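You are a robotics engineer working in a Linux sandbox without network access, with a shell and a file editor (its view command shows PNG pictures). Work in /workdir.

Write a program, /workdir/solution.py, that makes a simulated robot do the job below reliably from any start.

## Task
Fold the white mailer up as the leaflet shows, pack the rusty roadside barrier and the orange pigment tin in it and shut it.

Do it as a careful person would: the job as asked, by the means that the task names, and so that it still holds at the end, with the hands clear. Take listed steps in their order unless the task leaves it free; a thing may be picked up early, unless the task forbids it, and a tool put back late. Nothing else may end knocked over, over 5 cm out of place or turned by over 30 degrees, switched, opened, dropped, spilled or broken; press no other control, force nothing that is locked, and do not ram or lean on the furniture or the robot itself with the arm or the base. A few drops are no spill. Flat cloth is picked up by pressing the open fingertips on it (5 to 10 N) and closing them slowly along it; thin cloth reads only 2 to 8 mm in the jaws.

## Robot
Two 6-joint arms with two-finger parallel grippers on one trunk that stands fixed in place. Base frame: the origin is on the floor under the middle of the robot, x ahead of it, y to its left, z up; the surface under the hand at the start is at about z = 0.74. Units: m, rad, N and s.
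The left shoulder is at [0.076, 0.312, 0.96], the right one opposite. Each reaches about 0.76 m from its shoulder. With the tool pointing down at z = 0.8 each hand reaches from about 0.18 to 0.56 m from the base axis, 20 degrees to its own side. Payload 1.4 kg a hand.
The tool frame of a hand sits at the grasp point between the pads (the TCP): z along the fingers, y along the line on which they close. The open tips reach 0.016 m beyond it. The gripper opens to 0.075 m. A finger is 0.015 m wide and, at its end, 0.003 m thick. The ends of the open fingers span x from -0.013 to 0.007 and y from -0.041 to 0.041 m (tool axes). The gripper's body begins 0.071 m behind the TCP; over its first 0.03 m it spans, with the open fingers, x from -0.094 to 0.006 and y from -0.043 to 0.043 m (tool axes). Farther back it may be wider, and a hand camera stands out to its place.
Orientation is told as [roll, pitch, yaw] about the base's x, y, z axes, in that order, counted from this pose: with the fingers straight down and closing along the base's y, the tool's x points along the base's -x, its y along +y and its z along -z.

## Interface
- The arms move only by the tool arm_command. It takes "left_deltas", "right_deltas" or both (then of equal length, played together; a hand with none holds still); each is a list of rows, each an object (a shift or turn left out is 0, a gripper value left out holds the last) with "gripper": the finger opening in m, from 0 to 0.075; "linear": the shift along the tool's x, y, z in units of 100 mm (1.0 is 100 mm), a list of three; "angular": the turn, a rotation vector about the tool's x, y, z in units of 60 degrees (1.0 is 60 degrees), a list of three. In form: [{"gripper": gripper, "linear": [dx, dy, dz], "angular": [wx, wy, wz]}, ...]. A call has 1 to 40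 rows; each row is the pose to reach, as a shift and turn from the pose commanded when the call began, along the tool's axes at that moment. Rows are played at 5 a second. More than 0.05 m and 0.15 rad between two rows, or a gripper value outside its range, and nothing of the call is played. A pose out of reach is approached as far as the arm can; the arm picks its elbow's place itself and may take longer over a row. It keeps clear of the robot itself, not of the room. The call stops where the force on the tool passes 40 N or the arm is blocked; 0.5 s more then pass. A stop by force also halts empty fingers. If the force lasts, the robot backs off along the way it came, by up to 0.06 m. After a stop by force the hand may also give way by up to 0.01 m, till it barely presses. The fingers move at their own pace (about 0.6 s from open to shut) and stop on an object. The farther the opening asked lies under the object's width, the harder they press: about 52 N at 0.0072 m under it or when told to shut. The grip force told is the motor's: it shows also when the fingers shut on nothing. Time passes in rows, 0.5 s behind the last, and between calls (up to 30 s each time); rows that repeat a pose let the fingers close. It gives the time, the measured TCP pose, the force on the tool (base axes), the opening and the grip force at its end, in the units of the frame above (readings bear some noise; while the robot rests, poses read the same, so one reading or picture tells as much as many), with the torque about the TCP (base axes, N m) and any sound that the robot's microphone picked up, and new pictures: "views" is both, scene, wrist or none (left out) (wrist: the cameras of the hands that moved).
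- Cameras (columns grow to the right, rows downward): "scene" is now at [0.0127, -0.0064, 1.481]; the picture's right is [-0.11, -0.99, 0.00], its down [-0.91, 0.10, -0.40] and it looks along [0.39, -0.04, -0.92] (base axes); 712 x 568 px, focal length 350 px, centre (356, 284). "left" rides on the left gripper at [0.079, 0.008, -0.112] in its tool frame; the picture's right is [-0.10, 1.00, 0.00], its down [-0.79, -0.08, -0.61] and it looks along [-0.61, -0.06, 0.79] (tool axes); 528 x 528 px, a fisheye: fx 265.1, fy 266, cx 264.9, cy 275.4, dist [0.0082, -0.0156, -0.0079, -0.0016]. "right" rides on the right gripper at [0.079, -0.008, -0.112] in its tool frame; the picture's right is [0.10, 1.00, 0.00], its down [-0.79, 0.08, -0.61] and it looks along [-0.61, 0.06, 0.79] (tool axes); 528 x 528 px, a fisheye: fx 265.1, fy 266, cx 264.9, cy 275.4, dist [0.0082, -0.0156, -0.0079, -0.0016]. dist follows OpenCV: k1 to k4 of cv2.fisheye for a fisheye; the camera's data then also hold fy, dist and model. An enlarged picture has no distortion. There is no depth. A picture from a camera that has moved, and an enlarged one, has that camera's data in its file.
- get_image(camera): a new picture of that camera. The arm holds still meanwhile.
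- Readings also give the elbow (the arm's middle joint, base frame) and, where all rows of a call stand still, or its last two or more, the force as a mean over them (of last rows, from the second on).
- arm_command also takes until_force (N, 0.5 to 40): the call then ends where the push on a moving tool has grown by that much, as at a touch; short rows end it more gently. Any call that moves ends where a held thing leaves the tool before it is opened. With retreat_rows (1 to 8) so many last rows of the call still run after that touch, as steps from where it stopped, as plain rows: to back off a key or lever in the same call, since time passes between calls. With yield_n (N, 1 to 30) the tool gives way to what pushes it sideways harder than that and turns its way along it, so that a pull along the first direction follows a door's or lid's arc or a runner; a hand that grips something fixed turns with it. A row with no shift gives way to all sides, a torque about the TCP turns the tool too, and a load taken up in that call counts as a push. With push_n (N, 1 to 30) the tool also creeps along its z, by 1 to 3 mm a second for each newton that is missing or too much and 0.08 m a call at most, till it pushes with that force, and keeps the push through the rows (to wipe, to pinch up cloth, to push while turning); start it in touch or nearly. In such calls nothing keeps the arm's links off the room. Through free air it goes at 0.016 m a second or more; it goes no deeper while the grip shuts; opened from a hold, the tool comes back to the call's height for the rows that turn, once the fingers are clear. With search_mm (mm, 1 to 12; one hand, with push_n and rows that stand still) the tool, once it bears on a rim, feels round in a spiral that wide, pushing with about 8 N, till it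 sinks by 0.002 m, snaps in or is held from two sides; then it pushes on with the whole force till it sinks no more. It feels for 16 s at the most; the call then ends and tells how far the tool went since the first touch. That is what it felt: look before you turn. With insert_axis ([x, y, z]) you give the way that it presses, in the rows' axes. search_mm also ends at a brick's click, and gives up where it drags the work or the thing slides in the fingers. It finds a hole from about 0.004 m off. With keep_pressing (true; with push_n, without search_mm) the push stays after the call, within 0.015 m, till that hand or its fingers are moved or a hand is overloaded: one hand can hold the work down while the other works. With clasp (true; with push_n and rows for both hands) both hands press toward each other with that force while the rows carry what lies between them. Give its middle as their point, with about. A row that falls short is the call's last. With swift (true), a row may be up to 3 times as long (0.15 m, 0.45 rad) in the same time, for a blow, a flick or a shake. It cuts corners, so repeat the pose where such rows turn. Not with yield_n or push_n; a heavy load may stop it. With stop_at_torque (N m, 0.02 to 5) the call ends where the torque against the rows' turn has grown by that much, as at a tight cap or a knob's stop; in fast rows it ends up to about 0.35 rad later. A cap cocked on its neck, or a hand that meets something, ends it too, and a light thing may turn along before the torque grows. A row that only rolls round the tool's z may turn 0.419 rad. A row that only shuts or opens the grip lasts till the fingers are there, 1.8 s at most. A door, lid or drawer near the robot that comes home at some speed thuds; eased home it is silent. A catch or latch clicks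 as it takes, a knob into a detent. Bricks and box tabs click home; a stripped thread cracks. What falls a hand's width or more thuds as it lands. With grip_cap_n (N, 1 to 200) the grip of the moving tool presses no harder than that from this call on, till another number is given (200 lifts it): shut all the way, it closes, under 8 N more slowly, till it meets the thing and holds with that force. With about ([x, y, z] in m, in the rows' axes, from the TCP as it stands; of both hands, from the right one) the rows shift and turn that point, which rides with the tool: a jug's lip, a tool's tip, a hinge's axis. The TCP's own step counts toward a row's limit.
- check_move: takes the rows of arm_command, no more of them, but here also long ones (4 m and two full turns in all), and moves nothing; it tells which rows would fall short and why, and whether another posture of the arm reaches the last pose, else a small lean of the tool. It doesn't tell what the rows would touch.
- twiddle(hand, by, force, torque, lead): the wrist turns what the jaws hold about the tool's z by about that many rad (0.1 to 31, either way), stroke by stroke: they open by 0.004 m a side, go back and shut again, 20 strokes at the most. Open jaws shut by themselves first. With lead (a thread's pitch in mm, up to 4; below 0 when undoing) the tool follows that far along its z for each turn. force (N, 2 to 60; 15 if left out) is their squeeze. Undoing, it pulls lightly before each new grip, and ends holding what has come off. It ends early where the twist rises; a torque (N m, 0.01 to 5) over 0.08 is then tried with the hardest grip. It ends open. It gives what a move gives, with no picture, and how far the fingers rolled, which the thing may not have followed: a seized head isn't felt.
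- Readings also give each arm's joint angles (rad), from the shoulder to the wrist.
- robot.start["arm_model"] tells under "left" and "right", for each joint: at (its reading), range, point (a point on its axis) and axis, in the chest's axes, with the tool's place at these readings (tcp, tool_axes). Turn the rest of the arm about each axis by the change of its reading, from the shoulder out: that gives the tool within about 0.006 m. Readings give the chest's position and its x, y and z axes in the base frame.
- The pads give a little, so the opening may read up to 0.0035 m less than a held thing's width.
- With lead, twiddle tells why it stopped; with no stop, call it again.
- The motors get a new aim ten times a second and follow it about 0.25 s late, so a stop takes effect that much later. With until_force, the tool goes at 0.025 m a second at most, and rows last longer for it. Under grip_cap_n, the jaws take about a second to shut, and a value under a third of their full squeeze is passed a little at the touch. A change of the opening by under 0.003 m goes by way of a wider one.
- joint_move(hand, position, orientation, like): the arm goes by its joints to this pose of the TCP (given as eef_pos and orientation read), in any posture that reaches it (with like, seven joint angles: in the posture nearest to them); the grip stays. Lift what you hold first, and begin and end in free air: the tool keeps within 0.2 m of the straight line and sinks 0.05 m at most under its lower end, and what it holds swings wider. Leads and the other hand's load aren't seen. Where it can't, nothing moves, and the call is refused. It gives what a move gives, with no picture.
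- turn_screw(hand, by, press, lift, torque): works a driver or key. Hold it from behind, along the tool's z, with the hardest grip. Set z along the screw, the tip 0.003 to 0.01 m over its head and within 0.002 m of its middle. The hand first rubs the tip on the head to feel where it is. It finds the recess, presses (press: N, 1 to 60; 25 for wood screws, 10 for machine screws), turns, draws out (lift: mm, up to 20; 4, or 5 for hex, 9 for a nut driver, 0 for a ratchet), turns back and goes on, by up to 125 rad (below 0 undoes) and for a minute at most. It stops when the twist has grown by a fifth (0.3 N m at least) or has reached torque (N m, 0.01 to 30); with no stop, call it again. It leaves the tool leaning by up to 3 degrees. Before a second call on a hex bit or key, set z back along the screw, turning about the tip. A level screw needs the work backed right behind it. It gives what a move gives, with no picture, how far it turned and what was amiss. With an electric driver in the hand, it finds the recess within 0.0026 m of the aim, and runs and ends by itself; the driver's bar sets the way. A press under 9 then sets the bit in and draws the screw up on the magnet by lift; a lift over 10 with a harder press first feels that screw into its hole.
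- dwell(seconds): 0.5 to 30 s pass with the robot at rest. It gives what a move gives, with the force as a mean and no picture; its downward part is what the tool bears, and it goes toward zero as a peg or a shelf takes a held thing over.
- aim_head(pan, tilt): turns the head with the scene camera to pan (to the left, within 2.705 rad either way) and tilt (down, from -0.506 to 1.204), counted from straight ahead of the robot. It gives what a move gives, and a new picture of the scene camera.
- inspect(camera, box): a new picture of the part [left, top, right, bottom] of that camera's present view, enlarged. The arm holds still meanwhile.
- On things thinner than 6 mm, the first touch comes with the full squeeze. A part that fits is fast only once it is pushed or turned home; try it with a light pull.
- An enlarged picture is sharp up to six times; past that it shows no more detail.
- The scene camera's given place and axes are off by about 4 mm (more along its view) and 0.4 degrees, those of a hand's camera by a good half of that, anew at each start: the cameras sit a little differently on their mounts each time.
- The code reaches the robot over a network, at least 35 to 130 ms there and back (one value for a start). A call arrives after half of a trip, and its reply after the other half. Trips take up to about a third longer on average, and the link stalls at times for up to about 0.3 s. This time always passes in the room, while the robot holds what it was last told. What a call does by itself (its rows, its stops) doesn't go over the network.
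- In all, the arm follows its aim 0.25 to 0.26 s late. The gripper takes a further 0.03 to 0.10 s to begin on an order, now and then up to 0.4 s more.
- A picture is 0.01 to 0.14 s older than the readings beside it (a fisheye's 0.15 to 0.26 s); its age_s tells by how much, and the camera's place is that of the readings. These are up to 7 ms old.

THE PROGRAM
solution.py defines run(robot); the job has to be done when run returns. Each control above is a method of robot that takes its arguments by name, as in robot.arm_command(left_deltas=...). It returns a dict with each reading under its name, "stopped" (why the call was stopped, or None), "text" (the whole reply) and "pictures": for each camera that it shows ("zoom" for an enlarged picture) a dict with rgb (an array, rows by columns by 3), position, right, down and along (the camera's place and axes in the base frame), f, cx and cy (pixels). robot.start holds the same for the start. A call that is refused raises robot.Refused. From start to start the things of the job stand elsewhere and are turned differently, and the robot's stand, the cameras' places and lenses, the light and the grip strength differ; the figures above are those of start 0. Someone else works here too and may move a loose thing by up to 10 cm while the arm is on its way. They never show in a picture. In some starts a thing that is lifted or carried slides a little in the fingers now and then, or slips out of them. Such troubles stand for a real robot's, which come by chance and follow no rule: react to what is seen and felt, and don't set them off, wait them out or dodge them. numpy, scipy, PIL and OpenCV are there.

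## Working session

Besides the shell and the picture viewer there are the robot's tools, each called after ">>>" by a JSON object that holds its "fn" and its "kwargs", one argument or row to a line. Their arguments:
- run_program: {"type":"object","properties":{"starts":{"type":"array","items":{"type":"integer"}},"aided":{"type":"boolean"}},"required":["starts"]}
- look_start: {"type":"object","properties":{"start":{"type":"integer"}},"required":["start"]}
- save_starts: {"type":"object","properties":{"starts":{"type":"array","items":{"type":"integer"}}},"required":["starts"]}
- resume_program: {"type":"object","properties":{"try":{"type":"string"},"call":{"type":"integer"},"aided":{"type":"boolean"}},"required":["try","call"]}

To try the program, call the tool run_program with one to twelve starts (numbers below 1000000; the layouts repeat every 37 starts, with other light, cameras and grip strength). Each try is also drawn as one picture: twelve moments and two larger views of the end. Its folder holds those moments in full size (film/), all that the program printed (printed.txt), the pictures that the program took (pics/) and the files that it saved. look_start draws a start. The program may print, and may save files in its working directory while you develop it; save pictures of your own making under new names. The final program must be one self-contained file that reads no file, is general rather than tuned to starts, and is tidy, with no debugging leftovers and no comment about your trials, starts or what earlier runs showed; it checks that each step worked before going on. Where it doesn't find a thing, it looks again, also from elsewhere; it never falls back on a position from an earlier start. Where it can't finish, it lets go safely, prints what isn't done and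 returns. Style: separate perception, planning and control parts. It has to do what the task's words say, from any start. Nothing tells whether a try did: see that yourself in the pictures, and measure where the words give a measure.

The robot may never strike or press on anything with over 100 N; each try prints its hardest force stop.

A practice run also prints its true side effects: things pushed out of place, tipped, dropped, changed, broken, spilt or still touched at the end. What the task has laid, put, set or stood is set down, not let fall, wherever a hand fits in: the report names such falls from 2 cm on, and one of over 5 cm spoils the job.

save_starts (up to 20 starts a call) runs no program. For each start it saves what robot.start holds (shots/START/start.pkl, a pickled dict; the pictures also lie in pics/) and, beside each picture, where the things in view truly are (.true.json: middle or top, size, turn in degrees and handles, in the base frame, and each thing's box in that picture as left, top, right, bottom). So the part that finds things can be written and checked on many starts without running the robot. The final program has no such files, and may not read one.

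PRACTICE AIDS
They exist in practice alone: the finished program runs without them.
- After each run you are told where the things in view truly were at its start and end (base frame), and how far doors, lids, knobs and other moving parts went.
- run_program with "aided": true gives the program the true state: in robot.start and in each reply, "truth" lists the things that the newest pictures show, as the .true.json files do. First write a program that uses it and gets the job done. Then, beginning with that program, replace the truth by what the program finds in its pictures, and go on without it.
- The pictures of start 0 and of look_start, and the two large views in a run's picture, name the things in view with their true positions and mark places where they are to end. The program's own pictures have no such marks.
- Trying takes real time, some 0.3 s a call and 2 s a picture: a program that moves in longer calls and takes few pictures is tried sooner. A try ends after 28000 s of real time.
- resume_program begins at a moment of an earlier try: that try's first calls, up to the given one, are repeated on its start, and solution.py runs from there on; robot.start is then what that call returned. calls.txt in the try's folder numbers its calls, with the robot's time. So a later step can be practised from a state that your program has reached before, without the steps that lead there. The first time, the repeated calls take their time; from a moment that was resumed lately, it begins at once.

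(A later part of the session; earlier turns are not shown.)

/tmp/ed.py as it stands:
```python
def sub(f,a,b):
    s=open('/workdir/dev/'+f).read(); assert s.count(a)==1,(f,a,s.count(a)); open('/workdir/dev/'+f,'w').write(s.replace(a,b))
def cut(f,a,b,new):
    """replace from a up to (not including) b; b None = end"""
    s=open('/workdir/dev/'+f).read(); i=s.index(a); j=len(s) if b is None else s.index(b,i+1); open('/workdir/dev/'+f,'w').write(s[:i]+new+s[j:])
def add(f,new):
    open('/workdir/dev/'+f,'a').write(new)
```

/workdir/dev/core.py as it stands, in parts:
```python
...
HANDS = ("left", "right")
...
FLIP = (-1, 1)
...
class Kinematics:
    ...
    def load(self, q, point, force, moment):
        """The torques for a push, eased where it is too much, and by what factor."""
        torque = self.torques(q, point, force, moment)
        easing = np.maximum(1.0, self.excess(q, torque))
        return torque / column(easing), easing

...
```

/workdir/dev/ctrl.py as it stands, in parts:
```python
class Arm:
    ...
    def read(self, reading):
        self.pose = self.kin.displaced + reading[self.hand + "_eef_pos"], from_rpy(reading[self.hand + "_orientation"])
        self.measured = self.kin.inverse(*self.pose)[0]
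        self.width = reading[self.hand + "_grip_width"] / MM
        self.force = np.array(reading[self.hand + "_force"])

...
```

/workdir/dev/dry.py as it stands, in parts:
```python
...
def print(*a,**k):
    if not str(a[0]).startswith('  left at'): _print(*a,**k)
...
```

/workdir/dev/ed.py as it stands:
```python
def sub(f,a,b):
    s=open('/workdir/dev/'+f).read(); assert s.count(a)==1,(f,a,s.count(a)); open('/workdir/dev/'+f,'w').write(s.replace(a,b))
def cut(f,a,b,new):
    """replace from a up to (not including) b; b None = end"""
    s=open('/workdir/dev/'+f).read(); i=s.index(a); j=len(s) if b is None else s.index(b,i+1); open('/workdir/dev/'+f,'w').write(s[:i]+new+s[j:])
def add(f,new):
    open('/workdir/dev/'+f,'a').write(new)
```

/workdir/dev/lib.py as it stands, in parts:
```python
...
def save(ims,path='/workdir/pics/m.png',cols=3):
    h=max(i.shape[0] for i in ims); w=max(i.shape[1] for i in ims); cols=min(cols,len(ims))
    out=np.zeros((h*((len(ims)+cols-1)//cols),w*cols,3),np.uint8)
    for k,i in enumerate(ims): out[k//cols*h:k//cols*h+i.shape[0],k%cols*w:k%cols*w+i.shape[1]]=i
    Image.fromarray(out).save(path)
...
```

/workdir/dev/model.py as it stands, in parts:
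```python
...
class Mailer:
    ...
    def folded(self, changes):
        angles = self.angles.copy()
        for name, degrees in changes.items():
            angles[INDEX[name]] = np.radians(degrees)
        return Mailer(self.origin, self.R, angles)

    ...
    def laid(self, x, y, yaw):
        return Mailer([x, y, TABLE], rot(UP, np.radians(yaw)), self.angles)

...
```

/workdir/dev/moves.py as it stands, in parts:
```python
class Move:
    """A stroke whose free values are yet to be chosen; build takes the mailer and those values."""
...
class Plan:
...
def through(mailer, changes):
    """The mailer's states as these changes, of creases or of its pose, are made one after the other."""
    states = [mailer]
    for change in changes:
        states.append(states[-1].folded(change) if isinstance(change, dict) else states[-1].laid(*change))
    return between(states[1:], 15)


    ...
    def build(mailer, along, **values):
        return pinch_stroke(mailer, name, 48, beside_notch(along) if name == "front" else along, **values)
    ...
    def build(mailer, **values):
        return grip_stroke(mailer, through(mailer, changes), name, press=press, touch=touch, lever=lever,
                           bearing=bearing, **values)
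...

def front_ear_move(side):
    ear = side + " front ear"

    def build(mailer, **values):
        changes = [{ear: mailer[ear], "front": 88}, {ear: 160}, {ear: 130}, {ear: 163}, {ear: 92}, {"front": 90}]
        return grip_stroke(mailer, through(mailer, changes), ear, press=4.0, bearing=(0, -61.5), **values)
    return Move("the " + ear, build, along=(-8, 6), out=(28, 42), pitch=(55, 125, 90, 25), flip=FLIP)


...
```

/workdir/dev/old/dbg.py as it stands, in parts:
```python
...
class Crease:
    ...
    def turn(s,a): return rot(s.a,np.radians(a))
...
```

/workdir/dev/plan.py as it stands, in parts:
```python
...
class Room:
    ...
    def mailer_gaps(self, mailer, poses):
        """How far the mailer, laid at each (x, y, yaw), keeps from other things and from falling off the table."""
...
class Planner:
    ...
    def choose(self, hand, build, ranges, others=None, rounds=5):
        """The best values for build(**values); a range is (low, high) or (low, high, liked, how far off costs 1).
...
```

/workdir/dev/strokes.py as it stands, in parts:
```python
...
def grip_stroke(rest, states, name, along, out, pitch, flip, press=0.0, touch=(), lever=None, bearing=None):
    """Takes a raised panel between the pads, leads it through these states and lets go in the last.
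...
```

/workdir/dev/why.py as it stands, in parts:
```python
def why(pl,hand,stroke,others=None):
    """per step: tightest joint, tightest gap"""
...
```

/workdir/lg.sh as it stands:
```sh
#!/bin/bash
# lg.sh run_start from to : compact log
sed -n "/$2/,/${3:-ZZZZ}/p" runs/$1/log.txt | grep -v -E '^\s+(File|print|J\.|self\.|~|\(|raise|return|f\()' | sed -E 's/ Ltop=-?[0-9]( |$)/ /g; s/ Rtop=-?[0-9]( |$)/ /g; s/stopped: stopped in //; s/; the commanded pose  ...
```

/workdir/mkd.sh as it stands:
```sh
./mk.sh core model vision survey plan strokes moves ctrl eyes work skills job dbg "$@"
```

```bash
cd /workdir; python3 - <<'E'
import re
rows=[]
for s in (1,3,5,6,10,11,12,14,17,18):
    L=open(f'runs/067_start{s}/log.txt').read().split('>> right')[1].split('>> pack')[0].split('\n')
    st={}
    for l in L:
        m=re.match(r'\s+\[(\d+)\] (up|risen|over|down|close|narrow|pressed|o5|o13|left) ([LR]) tip\[(.*?)\] err\[(.*?)\] w=([\d.]+) F\[(.*?)\] \|(.*)@',l)
        if not m: continue
        h=m[3]; before=st.get(h+'top')
        for k,v in re.findall(r'(\w+)=(-?\d+)',m[8]): st[k]=v
        if m[2]=='pressed' and float(m[6])<12.5 and 60<int(before)<73:
            sg=1 if h=='R' else -1; F=eval(m[7]); e=eval(m[5])
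            rows.append((int(st[h+'top'])>75,s,h,float(m[6]),[F[0]*sg,F[1],F[2]],[e[0]*sg,e[1],e[2]],m[4]))
for r in sorted(rows): print(*r)
E
for s in 1 5 6 10 11 12 14 17 18; do W=150 ./lg.sh 067_start$s '>> wings' '>> shut' | grep -B2 -E '\] close' | grep -E 'plan|close' | paste -sd' ' | sed -E 's/plan\([0-9]+\) the//g; s/ @[-0-9,]+//g; s/flip=-?[01]//g' | cut -c1-330; done; cat dev/why.py
```

```text
False 3 R 10.2 [1, -2, 24] [-2, 4, 8] 93, 20, 18
False 3 R 10.2 [2, -4, 25] [-1, 3, 7] 94, 19, 17
False 3 R 10.6 [2, -3, 27] [-2, 3, 7] 93, 18, 16
False 5 L 10.3 [0, -1, 28] [0, 3, 7] -94, 19, 17
False 5 L 11.0 [2, -3, 28] [-1, 5, 7] -94, 20, 17
False 10 L 10.7 [0, -1, 27] [0, 3, 6] -95, 19, 16
False 10 L 11.5 [2, -2, 25] [-2, 4, 7] -93, 20, 16
False 10 R 10.7 [2, -2, 26] [3, 9, 8] 98, 24, 18
False 10 R 10.9 [1, 0, 24] [3, 9, 8] 98, 24, 18
False 11 L 10.8 [1, -1, 28] [2, 5, 9] -97, 20, 18
False 11 L 10.9 [1, -4, 28] [4, 0, 8] -99, 16, 18
False 12 L 10.7 [1, -4, 28] [3, 0, 5] -98, 16, 15
False 14 R 10.6 [2, -2, 25] [2, 7, 10] 97, 23, 20
False 14 R 10.9 [1, 0, 27] [1, 6, 9] 96, 22, 19
False 14 R 10.9 [2, -2, 25] [3, 9, 10] 98, 25, 20
False 17 R 10.1 [2, -2, 25] [3, 6, 11] 98, 22, 21
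False 17 R 10.1 [3, 1, 25] [1, 6, 10] 96, 22, 19
False 18 R 10.7 [3, -4, 26] [2, 4, 6] 97, 19, 15
True 1 L 10.1 [-2, -1, 24] [0, 4, 7] -95, 19, 17
True 1 R 9.4 [2, -5, 25] [4, 4, 10] 99, 20, 20
True 3 L 9.9 [0, -1, 24] [4, 3, 5] -99, 18, 15
True 3 R 10.2 [0, -5, 26] [-1, -3, 5] 94, 12, 14
True 5 R 9.5 [2, -4, 26] [2, 4, 8] 97, 20, 18
True 6 L 10.1 [-2, -2, 26] [-1, 2, 6] -93, 17, 15
True 6 R 9.7 [-2, -3, 24] [4, 1, 6] 99, 16, 16
True 10 L 9.9 [0, 0, 24] [-1, 5, 6] -94, 21, 15
True 11 L 9.7 [0, -2, 26] [2, 6, 8] -97, 21, 17
True 11 R 10.1 [1, -3, 26] [-1, 4, 8] 94, 19, 18
True 12 R 10.3 [1, -2, 23] [4, 3, 7] 100, 19, 17
True 14 L 9.8 [0, -2, 25] [1, 3, 6] -96, 18, 16
True 17 L 10.1 [0, 0, 25] [-2, 4, 7] -93, 20, 16
True 18 L 9.9 [2, -6, 28] [0, 4, 6] -95, 20, 16
 left wing L 0.1 along=0 pitch=34  [534] close L tip[-68, 71, 120] err[-13, 3, 0] w=4.8 F[-8, 4, 0] | Lwing=172  right wing R 0.8 along=-10 pitch=16  [549] close R tip[60, 74, 130] err[7, 4, 1] w=5.5 F[6, -7, 1] | Rwing=172
 left wing L 4.9 along=0 pitch=46  [624] close L tip[-73, 72, 121] err[-17, 4, 1] w=4.2 F[-6, -5, 1] | Lwing=172  right wing R 1.2 along=0 pitch=12  [639] close R tip[60, 71, 120] err[7, 4, 0] w=5.3 F[7, -3, 2] | Rwing=172 z1 tilt1
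 left wing L 1.7 along=0 pitch=45  [583] close L tip[-72, 72, 120] err[-16, 4, -1] w=4.1 F[-5, -6, 1] | Lwing=172  right wing R 0.1 along=-6 pitch=16  [598] close R tip[62, 74, 122] err[9, 6, -3] w=5.5 F[6, -4, 2] | Rwing=172
 left wing L 1.3 along=0 pitch=43  [643] close L tip[-67, 72, 120] err[-12, 3, 0] w=5.6 F[-6, -1, 1] | Linner=92 Lwing=172  right wing R 0.1 along=-8 pitch=16  [658] close R tip[59, 74, 128] err[6, 4, 1] w=5.9 F[6, 0, 1] | Rwing=172
 left wing L 3.0 along=0 pitch=46  [622] close L tip[-69, 72, 119] err[-13, 2, -1] w=5.0 F[-6, -3, 1] | Lwing=172  right wing R 0.2 along=-3 pitch=16  [637] close R tip[61, 75, 125] err[8, 5, 3] w=5.2 F[6, 1, 0] | Rwing=172
 left wing L 0.0 along=0 pitch=26  [561] close L tip[-62, 71, 121] err[-8, 2, 2] w=5.3 F[-6, -6, 2] | Lwing=172  right wing R 0.2 along=-1 pitch=15  [576] close R tip[64, 75, 119] err[11, 6, -1] w=5.1 F[8, -3, 2] | Rwing=172
 left wing L 1.7 along=0 pitch=44  [603] close L tip[-67, 71, 121] err[-11, 2, 0] w=5.3 F[-7, 3, -1] | Lwing=172  right wing R 0.1 along=-1 pitch=16  [618] close R tip[64, 76, 119] err[10, 7, -1] w=5.3 F[7, 4, 1] | Rwing=172
 left wing L 0.2 along=0 pitch=36  [590] close L tip[-68, 76, 119] err[-13, 7, -1] w=5.0 F[-6, -2, 1] | lid=0 Lwing=172  right wing R 0.2 along=0 pitch=16  [606] close R tip[59, 74, 122] err[6, 5, 3] w=5.8 F[6, -5, 2] | lid=-2 Rwing=172
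 left wing L 0.0 along=0 pitch=28  [561] close L tip[-69, 74, 118] err[-15, 6, -1] w=5.0 F[-6, -6, 0] | Lwing=172  right wing R 6.0 along=-9 pitch=20  [585] close R tip[62, 74, 126] err[9, 5, -2] w=5.3 F[8, -1, 1] | Rwing=172
def why(pl,hand,stroke,others=None):
    """per step: tightest joint, tightest gap"""
    kin=pl.kin[hand]; out=[]
    for part,steps in stroke.items():
        row=[]
        for s in steps:
            q,mg=kin.inverse(s.p,s.R); d=np.minimum(q-kin.LOW,kin.HIGH-q); j=d.argmin()
            b=arm_balls(kin,q,s.opening); g=pl.room.gaps(b,s.mailer,s.touch,others); i=g.argmin()
            t=''
            if mg<0.15: t+=f"J{j+1}={np.degrees(q[j]):.0f}" if d[j]<=mg+1e-9 else f"far{mg:.2f}"
            if g[i]<0.7:
                who='finger' if FINGERS[i] else 'link' if i>=len(HAND) else 'cam' if HAND[i,0]>0.01 else 'body'
                cg=card_gaps(s.mailer,b[i:i+1])[:,0]; cg[[INDEX[n] for n in s.touch if n in INDEX]]+=FINGERS[i]; cg[[INDEX[n[:-5]] for n in s.touch if n.endswith(' face')]]+=TIPS[i]
                c={PANELS[cg.argmin()].name:cg.min(),'table':b[i,2]-TABLE+(FINGERS[i] and 'table' in s.touch),'trunk':min(k.gaps(b[i]) for k in TRUNK),**{k:v.gaps(b[i]) for k,v in pl.room.blocks.items()}}
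                k=min(c,key=c.get); k=k if (c[k]-RADII[i])/SLACK[i]<g[i]+0.05 else 'arm'
                t+=f" {who}/{k}:{g[i]:.1f}"
            gg=guard_gaps(kin,kin.asked(q,kin.load(q,s.tip,s.push,s.moment)[0]),s.opening)
            if gg<0.7: t+=f' guard:{gg:.1f}'
            row.append(t or '.')
        out.append(part+': '+', '.join(row))
    return '\n'.join(out)
```

```bash
cd /workdir; cat > /tmp/a.py <<'E'
exec(open('/workdir/dev/t30.py').read()); exec(open('/workdir/dev/why.py').read())
for s,pose in ((7,(.388,.244,-62)),(7,(.391,.268,-70)),(16,(.343,.130,-66))):
    J=pickle.load(open(f'/workdir/runs/067_start{s}/cp_ends.pkl','rb'))[0]
    for f,e in ((95,-40),(88,-25)):
        m=J.mailer.laid(*pose).folded({'front':f,'left front ear':e,'right front ear':e}); J.mailer=m
        for side in HANDS:
            mv=front_ear_move(side)
            for h in HANDS:
                c,v=J.planner.choose(h,lambda **v: mv.build(m,**v),mv.ranges)
                print(s,pose,f,e,side,h,round(c,1),{k:round(x) for k,x in v.items()})
                if side=='left' and f==95 and c>15: print(why(J.planner,h,mv.build(m,**v))[:420])
E
python3 /tmp/a.py; cat dev/survey.py | sed -n 1,75p
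```

```text
7 (0.388, 0.244, -62) 95 -40 left left 747.9 {'along': -4, 'out': 37, 'pitch': 68, 'flip': -1}
reach: J3=170 finger/trunk:-5.7 guard:-1.8, J3=174 finger/trunk:-6.0 guard:-1.6, J3=177 finger/trunk:-4.8 guard:-1.7, J3=180 finger/trunk:-3.9 guard:-2.1
lead: far-0.10 finger/trunk:-3.1 guard:-2.1, J3=172 body/trunk:-1.9 guard:-2.2,  body/trunk:-0.7 guard:-1.5,  guard:-0.5, ., ., ., ., .,  finger/left back ear:0.1, ., ., ., ., ., ., ., ., .,  finger/front:0.5, ., ., ., .,  finger/left back ear:0.4,  finger/left back
7 (0.388, 0.244, -62) 95 -40 left right 477.8 {'along': 6, 'out': 38, 'pitch': 111, 'flip': 0}
reach: far-0.70 finger/trunk:0.6 guard:-0.4, far-0.68 finger/trunk:-0.4 guard:0.2, far-0.67 finger/trunk:-1.1 guard:-0.2, far-0.66 finger/trunk:-1.7 guard:-0.5
lead: far-0.64 finger/trunk:-0.7 guard:-0.5, far-0.61 body/trunk:-0.4 guard:-0.6, far-0.59 body/trunk:0.1 guard:-0.3, far-0.58 guard:0.1, far-0.57 guard:0.7, far-0.56, far-0.56, far-0.56, far-0.56 cam/trunk:0.3 guard:0.3, far-0.57 cam/trunk:-0.6 guard:-0.2, fa
7 (0.388, 0.244, -62) 95 -40 right left 3.7 {'along': -4, 'out': 41, 'pitch': 73, 'flip': 1}
7 (0.388, 0.244, -62) 95 -40 right right 1461.9 {'along': 2, 'out': 38, 'pitch': 91, 'flip': 1}
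7 (0.388, 0.244, -62) 88 -25 left left 161.1 {'along': -3, 'out': 28, 'pitch': 79, 'flip': 0}
7 (0.388, 0.244, -62) 88 -25 left right 441.4 {'along': 4, 'out': 41, 'pitch': 110, 'flip': 0}
7 (0.388, 0.244, -62) 88 -25 right left 3.4 {'along': -5, 'out': 42, 'pitch': 73, 'flip': 0}
7 (0.388, 0.244, -62) 88 -25 right right 702.8 {'along': 2, 'out': 33, 'pitch': 98, 'flip': 0}
7 (0.391, 0.268, -70) 95 -40 left left 149.9 {'along': -1, 'out': 29, 'pitch': 82, 'flip': 0}
reach: far0.07 finger/trunk:0.3 guard:0.1, far0.05 body/trunk:-0.4 guard:-0.4, far0.03 body/trunk:-0.3 guard:-1.0, far0.02 body/trunk:-0.2 guard:-0.9
lead: far0.01 body/trunk:-0.3 guard:-1.0,  body/trunk:0.5 guard:-0.8,  guard:-0.1, ., ., ., ., ., ., ., ., ., ., .,  finger/front:0.1, ., ., ., .,  finger/front:-0.2, ., ., ., ., ., .
leave: ., ., .
7 (0.391, 0.268, -70) 95 -40 left right 590.2 {'along': 5, 'out': 34, 'pitch': 108, 'flip': -1}
reach: far-0.92 finger/trunk:-0.0 guard:0.5, far-0.90 finger/trunk:-0.6 guard:0.1, far-0.90 finger/trunk:-1.2 guard:-0.4, far-0.89 finger/trunk:-1.6 guard:-0.7
lead: far-0.87 body/trunk:-0.8 guard:-0.7, far-0.87 body/trunk:-0.4 guard:-0.6, far-0.86 body/trunk:0.2 guard:-0.2, far-0.86 guard:0.3, far-0.85, far-0.85, far-0.85, far-0.85 cam/trunk:0.4 guard:0.4, far-0.85 cam/trunk:-0.6 guard:-0.1, far-0.86 cam/trunk:-1.3 
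7 (0.391, 0.268, -70) 95 -40 right left 2.1 {'along': -8, 'out': 42, 'pitch': 72, 'flip': 0}
7 (0.391, 0.268, -70) 95 -40 right right 2401.2 {'along': 6, 'out': 40, 'pitch': 85, 'flip': 0}
7 (0.391, 0.268, -70) 88 -25 left left 114.9 {'along': -8, 'out': 36, 'pitch': 94, 'flip': 0}
7 (0.391, 0.268, -70) 88 -25 left right 569.7 {'along': 5, 'out': 40, 'pitch': 110, 'flip': 0}
7 (0.391, 0.268, -70) 88 -25 right left 2.3 {'along': -5, 'out': 42, 'pitch': 74, 'flip': 1}
7 (0.391, 0.268, -70) 88 -25 right right 1240.4 {'along': 3, 'out': 41, 'pitch': 95, 'flip': 1}
16 (0.343, 0.13, -66) 95 -40 left left 4319.5 {'along': -4, 'out': 38, 'pitch': 89, 'flip': 0}
reach: far-1.08 finger/trunk:-1.3 guard:-18.0, far-1.09 finger/trunk:-3.9 guard:-18.1, far-1.09 finger/trunk:-6.0 guard:-18.2, far-1.09 finger/trunk:-7.4 guard:-18.2
lead: far-1.07 finger/trunk:-6.5 guard:-17.8, J6=-164 finger/trunk:-4.1 guard:-11.7, J6=-143 body/trunk:-1.8 guard:-5.5, J6=-124 body/trunk:-0.4 guard:-0.7,  guard:0.3, ., ., ., ., ., ., ., ., .,  finger/front:0.4, ., ., ., .,  finger/front:0.1, ., ., .,
16 (0.343, 0.13, -66) 95 -40 left right 323.4 {'along': 1, 'out': 28, 'pitch': 106, 'flip': 0}
reach: far0.00, far0.03 finger/trunk:-0.0 guard:0.4, far0.04 finger/trunk:-1.8 guard:-0.1, far0.05 finger/trunk:-2.3 guard:-0.5
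lead: far0.07 finger/trunk:-1.3 guard:-0.4, far0.07 body/trunk:-0.9 guard:-0.8, far0.07 body/trunk:-0.3 guard:-0.6, far0.07 body/trunk:0.6 guard:-0.3, far0.06 guard:0.3, far0.06 guard:0.6, far0.06, far0.06 cam/trunk:0.6 guard:0.2, far0.06 cam/trunk:-0.5 guard:-0.4, far0.07 cam/trunk:-1.2 gua
16 (0.343, 0.13, -66) 95 -40 right left 313.0 {'along': 0, 'out': 41, 'pitch': 77, 'flip': 1}
16 (0.343, 0.13, -66) 95 -40 right right 1129.8 {'along': 4, 'out': 42, 'pitch': 67, 'flip': 0}
16 (0.343, 0.13, -66) 88 -25 left left 1943.3 {'along': -3, 'out': 36, 'pitch': 55, 'flip': -1}
16 (0.343, 0.13, -66) 88 -25 left right 267.9 {'along': -4, 'out': 28, 'pitch': 105, 'flip': 0}
16 (0.343, 0.13, -66) 88 -25 right left 342.1 {'along': 4, 'out': 41, 'pitch': 78, 'flip': 0}
16 (0.343, 0.13, -66) 88 -25 right right 395.3 {'along': 0, 'out': 42, 'pitch': 78, 'flip': 0}


class Overhead:
    """A picture as seen from straight above: rows run along the base's x, columns along its y."""

    def __init__(self, view, low, high, cell, height=TABLE):
        self.low, self.cell = np.array(low, float), cell
        x, y = np.meshgrid(np.arange(low[0], high[0], cell), np.arange(low[1], high[1], cell), indexing="ij")
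        pixels = view.project(vector(x, y, height))
        self.seen = view.sees(pixels)
        self.colour = np.log(view.sample(view.rgb, pixels).astype(np.float32) + 6)
        self.xy = vector(x, y)

    def tones(self, wood):
        """Against the table's wood: how much lighter, redder and bluer each cell is."""
        red, green, blue = np.moveaxis(cv2.GaussianBlur(self.colour, (0, 0), 0.8) - wood, -1, 0)
        return green, red - green, blue - green


def blobs(mask, opening=1, closing=1):
    mask = cv2.morphologyEx(mask.astype(np.uint8), cv2.MORPH_CLOSE, np.ones((closing, closing)))
    count, labels = cv2.connectedComponents(cv2.morphologyEx(mask, cv2.MORPH_OPEN, np.ones((opening, opening))))
    return sorted((labels == i for i in range(1, count)), key=lambda blob: -blob.sum())


def wood_colour(top):
    red, green, blue = np.moveaxis(top.colour, -1, 0)
    brown = top.seen & (green - blue > 0.2) & (red - green > 0.08) & (red - green < green - blue)
    brown &= green > np.percentile(green[top.seen], 35)
    return np.median(top.colour[blobs(brown, 5)[0]], 0) if brown.sum() > 500 else None


def find_table(top, wood):
    """The near, far, right and left edge of the table as far as it shows."""
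    light, red, blue = top.tones(wood)
    bare = top.seen & (np.abs(light) < 0.35) & (np.abs(red) < 0.07) & (np.abs(blue) < 0.11)
    xy = top.xy[np.any(blobs(bare, 5)[:3], 0)]
    (near, right), (far, left) = np.percentile(xy, [0.2, 99.8], axis=0)
    return near, far, right, left


def covered_by(mailer, view, top, margin):
    """The cells of an overhead picture that the mailer hides."""
    mask = np.zeros(top.seen.shape, np.uint8)
    for p, (R, t) in zip(PANELS, mailer.frames):
        corners = view.on_plane(view.project(p.outline @ R[:, :2].T + t), TABLE)
        cv2.fillPoly(mask, [np.round((corners[:, 1::-1] - top.low[::-1]) / top.cell).astype(np.int32)], 1)
    return cv2.dilate(mask, np.ones((2 * int(margin / top.cell) + 1,) * 2)) > 0


def find_mailer(view, wood, mailer, count=1):
    """Places at which a mailer of this shape is pale where the wood round it is not, the best first."""
    cell, half = 0.005, 90
    top = Overhead(view, (0.1, -0.35), (0.75, 0.65), cell)
    frame = Overhead(view, mailer.origin[:2] - half * cell, mailer.origin[:2] + (half + 0.5) * cell, cell)
    light, _, blue = top.tones(wood)
    pale = np.clip(np.minimum((blue - 0.06) / 0.08, (light + blue + 0.45) / 0.15), 0, 1)
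    pale = np.pad(np.where(top.seen & (light > -0.9), 2 * pale - 1, 0), half).astype(np.float32)
    found = []
    for yaw in range(-180, 180, 4):
        shape = covered_by(mailer.laid(*mailer.origin[:2], yaw), view, frame, 0).astype(np.float32)
        ring = cv2.dilate(shape, np.ones((9, 9))) - shape
        match = cv2.matchTemplate(pale, shape / shape.sum() - ring / ring.sum(), cv2.TM_CCORR) / 2
        found.append((match.max(), *top.xy.reshape(-1, 2)[match.argmax()], yaw))
    found = np.array(found)
    peaks = found[(found[:, 0] >= np.roll(found[:, 0], 1)) & (found[:, 0] >= np.roll(found[:, 0], -1))]
    return [mailer.laid(*pose) for score, *pose in sorted(peaks.tolist(), reverse=True)[:count] if score > 0.35]


def leaflet_at(x, y, yaw, width=0.43):
    """The leaning board whose foot ends here on the left."""
    lean = np.radians(26)
    centre = np.r_[x, y, TABLE] + rot(UP, yaw) @ rot((0, 1, 0), lean) @ [0.06, -width / 2, 0.15]
    return Block(centre, (0.124, width, 0.31), yaw, lean)
```

```bash
cd /workdir; for s in 1 3 5 6 10 11 12 14 17 18; do echo "-- $s $(sed -n 2p runs/067_start$s/log.txt | cut -c1-30) $(sed -n 2p runs/067_start$s/log.txt | grep -o "leaflet.*")"; W=150 ./lg.sh 067_start$s '>> front' '>> right' | grep -E 'plan|look|ASTRAY' | grep -B1 -A2 -E 'front ear' | sed -E 's/plan\([0-9]+\) the//g; s/flip=-?[01]//g; s/ (Lbe|Rbe|Linner|Rinner|back)=[0-9]+//g; s/look [0-9]+\/[0-9]+//; s/\| true.*//' | grep -v '^--' | paste -sd' ' | cut -c1-620; done
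```

```text
-- 1 [ 0.175  0.725 -0.33   0.56 ]  leaflet': ([0.663, -0.154, 0.849], -2)}
[287]  front=87 Lfe=-35 Rfe=-34 @395,229,-86   left front ear L 3.9 along=-2 out=42 pitch=82  [290]  front=87 Lfe=-35 Rfe=-35 @394,232,-86  [297]  front=89 Lfe=80 Rfe=-35 @383,224,-93   right front ear L 5.4 along=-4 out=42 pitch=87  [300]  front=89 Lfe=80 Rfe=-35 @383,221,-93  [307]  front=67 Lfe=80 Rfe=79 Rwall=10 @390,229,-92 
-- 3 [ 0.265  0.815 -0.485  0.415]  leaflet': ([0.718, -0.278, 0.849], 5)}
[307]  front=95 Lfe=-44 Rfe=-44 @418,29,-69   left front ear R 11.4 along=-3 out=42 pitch=100  [311]  front=95 Lfe=-44 Rfe=-44 @417,30,-69  [318]  front=87 Lfe=82 Rfe=-44 @412,29,-71  [328]  front=86 Lfe=83 Rfe=-43 @410,113,-87   right front ear L 5.4 along=-8 out=42 pitch=87  [331]  front=85 Lfe=83 Rfe=-44 @410,113,-86  [338]  front=91 Lfe=82 Rfe=78 @393,122,-77 
-- 5 [ 0.21   0.785 -0.33   0.575]  leaflet': ([0.711, -0.123, 0.849], -4)}
[322]  front=94 Lfe=-43 Rfe=-43 @398,60,-69   left front ear R 17.6 along=-3 out=42 pitch=100  [326]  front=95 Lfe=-43 Rfe=-43 @396,61,-69  [333]  front=87 Lfe=79 Rfe=-44 @386,51,-79  [343]  front=86 Lfe=79 Rfe=-42 @392,155,-77   right front ear L 6.6 along=-3 out=42 pitch=81  [346]  front=86 Lfe=79 Rfe=-43 @392,154,-77  [353]  front=90 Lfe=78 Rfe=80 @381,154,-71 
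-- 6 [ 0.21   0.76  -0.375  0.52 ]  leaflet': ([0.66, -0.145, 0.849], 0)}
[345]  front=91 Lfe=-33 Rfe=-32 @400,243,-80   left front ear L 4.2 along=-6 out=42 pitch=83  [348]  front=91 Lfe=-33 Rfe=-33 @401,245,-80  [355]  front=89 Lfe=78 Rfe=-32 @384,234,-92   right front ear L 3.8 along=-3 out=42 pitch=82  [358]  front=89 Lfe=78 Rfe=-33 @384,232,-92  [365]  front=89 Lfe=78 Rfe=80 @370,242,-83 
-- 10 [ 0.26  0.85 -0.34  0.56]  @41 leaflet': ([0.776, -0.128, 0.849], -1)}
[348]  front=84 Lfe=-34 Rfe=-33 @414,36,-63   left front ear R 11.5 along=-2 out=42 pitch=100  [352]  front=84 Lfe=-34 Rfe=-33 @414,38,-62  [359]  front=91 Lfe=79 Rfe=-33 @411,19,-74  [369]  front=89 Lfe=79 Rfe=-33 @417,124,-89   right front ear L 4.9 along=-8 out=42 pitch=86  [372]  front=89 Lfe=79 Rfe=-34 @417,122,-89  [379]  front=72 Lfe=79 Rfe=72 Rwall=6 @416,139,-83 
-- 11 [ 0.265  0.855 -0.385  0.52 ]  leaflet': ([0.761, -0.162, 0.849], 8)}
[349]  front=87 Lfe=-38 Rfe=-37 @404,104,-99   left front ear L 9.3 along=-3 out=42 pitch=75  [352]  front=87 Lfe=-38 Rfe=-38 @404,106,-99  [359]  front=90 Lfe=82 Rfe=-37 @398,105,-101   right front ear L 4.9 along=-2 out=42 pitch=85  [362]  front=89 Lfe=82 Rfe=-38 @397,103,-101  [369]  front=78 Lfe=82 Rfe=76 Rwall=4 @384,117,-91 
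-- 12 [ 0.2    0.75  -0.485  0.415]  leaflet': ([0.674, -0.271, 0.849], 2)}
[302]  front=91 Lfe=-43 Rfe=-43 @444,83,-85   left front ear R 375.6 along=1 out=29 pitch=107  !! ASTRAY File "solution.py", line 2045, in set_out [309]  front=91 Lfe=-44 Rfe=-43 @443,83,-85  [331]  front=89 Lfe=-43 Rfe=-43 @403,105,-100   left front ear L 12.3 along=-2 out=41 pitch=72  [335]  front=89 Lfe=-43 Rfe=-43 @403,105,-100  [342]  front=88 Lfe=83 Rfe=-42 @404,101,-101   right front ear L 6.2 along=-8 out=42 pitch=90  [345]  front=88 Lfe=83 Rfe=-43 @404,98,-101  [352]  front=88 Lfe=83 Rfe=77 @389,106,-92 
-- 14 [ 0.2   0.75 -0.39  0.51]  @34 leaflet': ([0.686, -0.188, 0.849], 1)}
[347]  front=86 Lfe=-41 Rfe=-42 @393,146,-93   left front ear L 6.5 along=-8 out=42 pitch=73  [350]  front=86 Lfe=-41 Rfe=-42 @392,147,-92  [357]  front=90 Lfe=83 Rfe=-41 @390,145,-94   right front ear L 6.1 along=-3 out=42 pitch=89  [360]  front=90 Lfe=83 Rfe=-41 @391,143,-94  [367]  front=81 lid=-4 Lfe=83 Rfe=72 Rwall=4 @382,155,-87 
-- 17 [ 0.31   0.895 -0.39   0.51 ]  leaflet': ([0.783, -0.145, 0.849], -5)}
[287]  front=88 Lfe=-32 Rfe=-31 @407,151,-84   left front ear L 10.6 along=-7 out=42 pitch=70  [290]  front=88 Lfe=-32 Rfe=-32 @407,152,-84  [297]  front=90 Lfe=83 Rfe=-32 @404,150,-85   right front ear L 3.3 along=-8 out=42 pitch=80  [300]  front=90 Lfe=83 Rfe=-32 @403,148,-85  [307]  front=89 Lfe=83 Rfe=76 @375,153,-72 
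-- 18 [ 0.25   0.825 -0.28   0.61 ]  leaflet': ([0.744, -0.072, 0.849], 1)}
[312]  front=82 Lfe=-29 Rfe=-28 @396,123,-89   left front ear L 4.1 along=-8 out=42 pitch=70  [315]  front=82 Lfe=-28 Rfe=-29 @397,124,-89  [322]  front=92 Lfe=80 Rfe=-28 @380,116,-96   right front ear L 5.3 along=-8 out=42 pitch=88  [325]  front=92 Lfe=80 Rfe=-28 @379,113,-96  [332]  front=73 Lfe=80 Rfe=68 @393,128,-96  [338]  front=88 Lfe=82 Rfe=62 @328,136,-72   right front ear R 4.9 along=-8 out=42 pitch=86  [345]  front=88 Lfe=79 Rfe=65 @328,136,-72  [352]  front=89 Lfe=79 Rfe=82 @326,136,-71 
```

```bash
cd /workdir; cat > /tmp/p.py <<'E'
from ed import *
sub('moves.py','''def front_ear_move(side):
    ear = side + " front ear"

    def build(mailer, **values):
        changes = [{ear: mailer[ear], "front": 88}, {ear: 160}, {ear: 130}, {ear: 163}, {ear: 92}, {"front": 90}]
        return grip_stroke(mailer, through(mailer, changes), ear, press=4.0, bearing=(0, -61.5), **values)
    return Move("the " + ear, build, along=(-8, 6), out=(28, 42), pitch=(55, 125, 90, 25), flip=FLIP)''','''def front_ear_move(side, ahead=0):
    """The fingers may bend the ear ahead by some degrees as they shut, which spares the wrist as much of a turn."""
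    ear = side + " front ear"

    def build(mailer, **values):
        changes = [{ear: mailer[ear] + ahead, "front": 88}, {ear: 160}, {ear: 130}, {ear: 163}, {ear: 92}, {"front": 90}]
        return grip_stroke(mailer, through(mailer, changes), ear, press=4.0, bearing=(0, -61.5), **values)
    return Move("the " + ear, build, along=(-8, 6), out=(28, 42 - ahead / 6), pitch=(55, 125, 90, 25), flip=FLIP)''')
E
PYTHONPATH=dev python3 /tmp/p.py; ./mkd.sh e27; cat > /tmp/a.py <<'E'
exec(open('/workdir/dev/t30.py').read())
s=int(sys.argv[1]); ahead=int(sys.argv[2])
J=pickle.load(open(f'/workdir/runs/067_start{s}/cp_ends.pkl','rb'))[0]
m0=J.mailer.folded({'front':93,'left front ear':-41,'right front ear':-41})
mv=front_ear_move('left',ahead)
print('start',s,'ahead',ahead,'rows y; groups yaw -130,-110,-90,-70,-50; x .33 .36 .39 .42')
for y in (0.05,0.12,0.19,0.26,0.33,0.40):
    row=f'{y:.2f} '
    for yaw in (-130,-110,-90,-70,-50):
        for x in (.33,.36,.39,.42):
            m=m0.laid(x,y,yaw)
            if J.room.mailer_gaps(m,m.pose)<0.008: row+='   #'; continue
            c,h=min((J.planner.choose(h,lambda **v: mv.build(m,**v),mv.ranges,None,2)[0],h) for h in HANDS)
            row+=f' {h[0].upper()}{c:02.0f}' if c<99 else '   .'
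        row+=' |'
    print(row)
E
(timeout 250 python3 /tmp/a.py 7 0 > /tmp/o1.txt & timeout 250 python3 /tmp/a.py 7 30 > /tmp/o2.txt; wait); cat /tmp/o1.txt /tmp/o2.txt
```

```text
start 7 ahead 0 rows y; groups yaw -130,-110,-90,-70,-50; x .33 .36 .39 .42
0.05    #   #   #   # |   #   #   #   # |   #   #   #   # |   #   #   #   # |   #   #   #   # |
0.12    #   #   #   # |   #   #   #   # |   #   #   #   # |   #   #   #   # |   #   #   #   # |
0.19  L02   #   #   # |   #   #   #   # |   .   #   #   # |   .   #   #   # |   .   #   #   # |
0.26  L02   #   #   # | L02 L02   #   # |   .   .   #   # |   .   .   .   # |   .   #   #   # |
0.33    . L17 L11   . | L02 L02   #   # | L04 L03 L02 L03 |   .   .   .   # |   .   .   .   # |
0.40    .   .   .   . | L07 L05 L04 L05 | L03 L02 L03 L03 | L02 L02 L02 L03 |   .   .   .   . |
start 7 ahead 30 rows y; groups yaw -130,-110,-90,-70,-50; x .33 .36 .39 .42
0.05    #   #   #   # |   #   #   #   # |   #   #   #   # |   #   #   #   # |   #   #   #   # |
0.12    #   #   #   # |   #   #   #   # |   #   #   #   # |   #   #   #   # |   #   #   #   # |
0.19  L05   #   #   # |   #   #   #   # |   .   #   #   # |   .   #   #   # |   .   #   #   # |
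0.26  L05   #   #   # | L05 L05   #   # |   . L05   #   # |   .   .   .   # |   .   #   #   # |
0.33    .   .   .   . | L05 L05   #   # | L05 L05 L05 L06 |   .   . L06   # |   .   .   .   # |
0.40    .   .   .   . | L08 L06 L06 L08 | L04 L05 L05 L06 | L05 L05 L05 L06 |   .   .   . L06 |
```

```bash
cd /workdir; cat > /tmp/p.py <<'E'
from ed import *
sub('moves.py','''def front_ear_move(side, ahead=0):
    """The fingers may bend the ear ahead by some degrees as they shut, which spares the wrist as much of a turn."""
''','''def front_ear_move(side):
''')
sub('moves.py','mailer[ear] + ahead,','mailer[ear],')
sub('moves.py','out=(28, 42 - ahead / 6)','out=(28, 42)')
E
PYTHONPATH=dev python3 /tmp/p.py; for s in 1 18; do W=200 ./lg.sh 067_start$s '>> front' '>> right' | grep -A14 'right front ear' | sed -E 's/ (Lbe|Rbe|Linner|Rinner|back)=[0-9]+//g'; done;  W=200 ./lg.sh 067_start17 '>> left' '>> pack' | sed -E 's/ (Rfe|Rbe|Rwall|Rtop|Rinner|back)=[0-9]+//g' | head -48
```

```text
plan(2) the right front ear L 5.4 along=-4 out=42 pitch=87 flip=1
[300] look 288/319 front=89 Lfe=80 Rfe=-35 @383,221,-93 | true:  383,221,-93
[302] gripped L tip[127, -87, 41] err[-2, -1, 3] w=2.1 F[2, 0, 1] | Lfe=81 @382,222,-93
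[304] led L tip[94, -20, 41] err[0, -1, 3] w=2.1 F[-3, -8, 1] | Rfe=76 @352,232,-76
[307] look 80/555 front=67 Lfe=80 Rfe=79 Rwall=10 @390,229,-92 | true: front=89 Rfe=75 Rwall=0 352,233,-76
!! ASTRAY File "solution.py", line 1973, in look
[313] look 428/466 front=88 Lfe=80 Rfe=74 @352,235,-77 | true:  352,233,-76
== front call 317 t=775 real=1770 cpu=109
>> right
plan(2) the right front ear L 5.3 along=-8 out=42 pitch=88 flip=0
[325] look 291/314 front=92 Lfe=80 Rfe=-28 @379,113,-96 | true:  378,109,-97
[327] gripped L tip[131, -84, 41] err[-1, -2, -1] w=1.9 F[1, 1, 1] | front=89 Lfe=80 @378,111,-98
[329] led L tip[95, -22, 41] err[1, -3, -2] w=1.9 F[-5, -8, 1] | Rfe=67 @327,128,-72
[332] look 26/473 front=73 Lfe=80 Rfe=68 @393,128,-96 | true: front=88 327,128,-72
!! ASTRAY File "solution.py", line 1973, in look
[338] look 406/452 front=88 Lfe=82 Rfe=62 @328,136,-72 | true: 327,128,-72
plan(2) the right front ear R 4.9 along=-8 out=42 pitch=86 flip=1
[345] look 585/640 front=88 Lfe=79 Rfe=65 @328,136,-72 | true:  327,128,-72
[347] gripped R tip[115, -25, 40] err[2, 1, -3] w=1.9 F[1, -2, 2] | Rfe=64 @326,128,-72
[349] led R tip[94, -19, 41] err[0, 0, -1] w=1.9 F[6, -10, 0] | Rfe=91 @325,130,-72
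[352] look 576/641 front=89 Lfe=79 Rfe=82 @326,136,-71 | true:  325,130,-72
== front call 352 t=806 real=1753 cpu=79
>> right
>> left
plan(1) the front L 0.0 along=-1 out=33 pitch=0 flip=0
[394] look 243/328 front=85 Lfe=84 Lbe=88 Linner=44 @415,86,-88 | true: Lbe=76 413,91,-87
[396] gripped L tip[-1, -66, 36] err[0, -1, 2] w=2.2 F[1, 0, 2] | Lbe=76 @411,91,-88
[397] led L tip[46, -42, 37] err[-1, 0, 3] w=2.2 F[5, 4, 1] | front=89 @436,36,-96 z5 tilt5
[400] look 280/348 front=88 Lfe=83 Lbe=86 Linner=44 @438,31,-96 | true: Lbe=76 434,36,-97
plan(6) the right wall R 3.2 along=-12 out=42 pitch=53 flip=1
[404] look 383/559 front=87 Lfe=82 Lbe=84 Linner=43 @440,30,-96 | true: Lbe=76 434,36,-97
[405] pinned R tip[94, -15, 44] err[-1, -3, 0] w=8.6 F[-1, 0, 10] |  @434,38,-96
plan(1) the left inner L 1.6 along=14 out=34 pitch=23 flip=-0
[408] look 575/671 front=87 Lfe=82 Lbe=74 Linner=44 @438,31,-96 | true:  433,38,-96
[410] gripped L tip[-193, 14, 29] err[-2, 0, 3] w=2.2 F[-2, 2, 0] | Linner=51 @433,37,-96
[411] led L tip[-151, 13, 88] err[-1, -1, 3] w=2.2 F[1, 5, -1] | Lbe=81 Lwall=46 Linner=43 @433,37,-95
[414] look 525/587 front=87 Lfe=82 Lbe=77 Lwall=34 Linner=49 @437,31,-95 | true: Linner=44 433,37,-95
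plan(1) the left roll L 2.6 along=15 pitch=40 tilt=56
[417] look 490/598 front=88 Lfe=82 Lbe=74 Lwall=21 Linner=43 @427,36,-90 | true:  423,42,-90
[419] up L tip[-99, 25, 87] err[0, 7, 11] w=59.8 F[-1, 0, -2] | Lfe=88 Lbe=86 Lwall=68 Linner=35 @432,35,-95
!! call 420 row 12 (left hand): the held thing left the tool
[421] over L tip[-87, 20, 51] err[2, 2, 6] w=43.2 F[-5, -1, 10] | Lwall=73 Linner=58 @439,28,-97
[423] down L tip[-104, 23, 38] err[-16, 6, 25] w=45.7 F[-11, -12, 28] | Lbe=84 Lwall=58 Linner=80 @440,27,-96 z2 tilt1
[425] close L tip[-107, 24, 38] err[-12, 8, 25] w=45.7 F[-4, -9, 25] |  @440,26,-96 z2 tilt1
[426] narrow L tip[-106, 24, 38] err[-11, 8, 25] w=45.7 F[-6, -9, 23] |  @440,26,-96 z2 tilt1
[429] left L tip[-100, -13, 120] err[2, 1, 1] w=67.7 F[0, 1, -1] | Lfe=85 Lbe=82 Lwall=46 Linner=48 @440,27,-96
[431] look 330/420 front=87 lid=-4 Lfe=90 Lbe=90 Lwall=90 Ltop=90 Linner=90 @445,22,-96 | true: Lfe=85 Lwall=46 Linner=48 440,27,-96
[431] look 361/452 front=87 lid=-4 Lfe=83 Lbe=80 Lwall=45 Linner=66 @445,22,-96 | true: Linner=48 440,27,-96
[431] look 358/453 front=87 lid=-4 Lfe=83 Lbe=80 Lwall=44 Ltop=28 Linner=46 @445,23,-96 | true: 440,27,-96
plan(1) the left roll L 3.1 along=14 pitch=40 tilt=56
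[435] look 530/623 front=87 Lfe=83 Lbe=75 Lwall=11 Linner=39 @442,24,-96 | true: Lwall=14 Linner=44 437,30,-96
[437] up L tip[-92, 7, 74] err[7, -10, -3] w=60.5 F[-2, -1, 2] | Lbe=76 Lwall=12 Linner=32 @437,30,-96
[438] over L tip[-79, 8, 43] err[9, -9, -2] w=26.6 F[0, 2, 5] | front=91 Lfe=92 Lbe=97 @436,30,-96
[440] down L tip[-79, 24, 28] err[7, 9, 15] w=26.6 F[0, 1, 10] | Lfe=88 @436,30,-96
[442] close L tip[-86, 26, 28] err[8, 10, 15] w=11.5 F[1, 2, 6] | Lfe=90 Lbe=103 @436,30,-96
[443] narrow L tip[-92, 25, 28] err[2, 10, 15] w=5.8 F[0, 3, 4] | Lfe=85 Lbe=91 @436,30,-96
!! call 446 row 7 (left hand): the arm was blocked
!! call 447 row 17 (left hand): the arm was blocked
!! call 448 row 15 (left hand): the arm was blocked
[448] pressed L tip[-92, 36, 26] err[0, 0, 0] w=14.8 F[1, 1, 2] | Lbe=89 @436,31,-96
[449] o5 L tip[-92, 33, 24] err[0, -3, -2] w=6.5 F[-2, 0, 0] | Lbe=97 @436,31,-96
[450] o13 L tip[-91, 33, 24] err[0, -2, -3] w=13.3 F[0, 0, 1] | Lbe=91 @436,31,-96
[452] narrow L tip[-93, 28, 22] err[1, 12, 9] w=5.0 F[0, 3, 2] | Lbe=96 @434,32,-95
[455] left L tip[-91, -17, 97] err[0, -6, -7] w=27.4 F[0, 2, -1] | front=88 Lfe=80 Lbe=76 @432,35,-94
[457] look 281/391 front=87 Lfe=90 Lbe=90 Lwall=90 Ltop=90 Linner=90 @436,31,-94 | true: Lfe=80 Lbe=76 Lwall=13 432,35,-94
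[457] look 381/460 front=87 Lfe=79 Lbe=76 Lwall=11 Linner=27 @436,30,-94 | true: 432,35,-94
[457] look 339/462 front=87 Lfe=78 Lbe=75 Lwall=9 Ltop=28 Linner=28 @436,30,-94 | true: Lwall=13 432,35,-94
plan(1) the left inner L 7.1 along=14 out=37 pitch=22 flip=-1
[461] look 586/685 front=87 Lfe=78 Lbe=75 Lwall=11 Linner=26 @437,30,-95 | true: Linner=33 432,35,-95
[463] gripped L tip[-184, 14, 51] err[-5, 0, 0] w=2.2 F[-2, 1, -1] | Lwall=3 Linner=67 @433,37,-95
[464] led L tip[-148, 15, 90] err[-3, 1, 1] w=2.2 F[2, 5, 1] | Lfe=84 Lwall=35 Linner=60 @434,34,-95
```

```bash
cd /workdir; python3 - <<'E'
from PIL import Image
ims=[]
for s,n in ((17,414),(17,417),(17,435),(17,467)):
    import glob
    f=sorted(g for g in glob.glob(f'runs/067_start{s}/ov*.jpg') if int(g[-7:-4])>=n)[0]
    im=Image.open(f); ims.append(im.resize((im.width*330//im.height,330)))
W=max(i.width for i in ims)
out=Image.new('RGB',(W*2,330*2))
for k,i in enumerate(ims): out.paste(i,(k%2*W,k//2*330))
out.save('pics/m.png'); print(out.size)
E
awk -v a="#412 " -v b="#419 " 'index($0,a)==1{p=1} index($0,b)==1{p=0} p' runs/067_start17/texts.txt | grep -E '^#|stopped|heard|left_eef|left_force|left_grip_w|left_joint' | cut -c1-200 | paste -sd' ' | sed 's/#/\n#/g'; sed -n 4,6p runs/067_start17/log.txt | cut -c1-300
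```

```text
(1440, 660)

#412 arm_command {'left_deltas': 7} left_eef_pos: [0.439, 0.1788, 0.8901] left_force: [4.1, -0.9, -2.0] left_grip_width: 0.032 left_joint angles: [0.316, 0.29, 0.0, 1.874, 0.529, 1.649, 0.246] 
#413 get_image {'camera': 'left'} 
#414 inspect {'camera': 'scene', 'box': 4} 
#415 arm_command {'left_deltas': 16} left_eef_pos: [0.4337, 0.2463, 0.8292] left_force: [0.3, 0.1, 1.9] left_grip_width: 0.0202 left_joint angles: [-0.255, 0.511, 0.0, 2.4, -0.572, 0.627, 0.468] 
#416 get_image {'camera': 'left'} 
#417 inspect {'camera': 'scene', 'box': 4} 
#418 arm_command {'left_deltas': 11} left_eef_pos: [0.4291, 0.2326, 0.7903] left_force: [-3.7, -0.8, 3.0] left_grip_width: 0.0202 left_joint angles: [-0.209, 0.677, 0.0, 2.482, -0.918, 0.714, 0.62]
>> cal
[('left', array([-0.1, -0.1,  0.3,  2. ,  0.4,  2.7]), array([13., -4., -0.])), ('right', array([-0.6,  0.3,  0.5, -0.9,  1.7, -0.7]), array([ 1., -8.,  4.]))] [ 1. -2.  5.  3.  2.  1.]
  [40] look 463/464  @461,184,-72 | true:  458,187,-72
```

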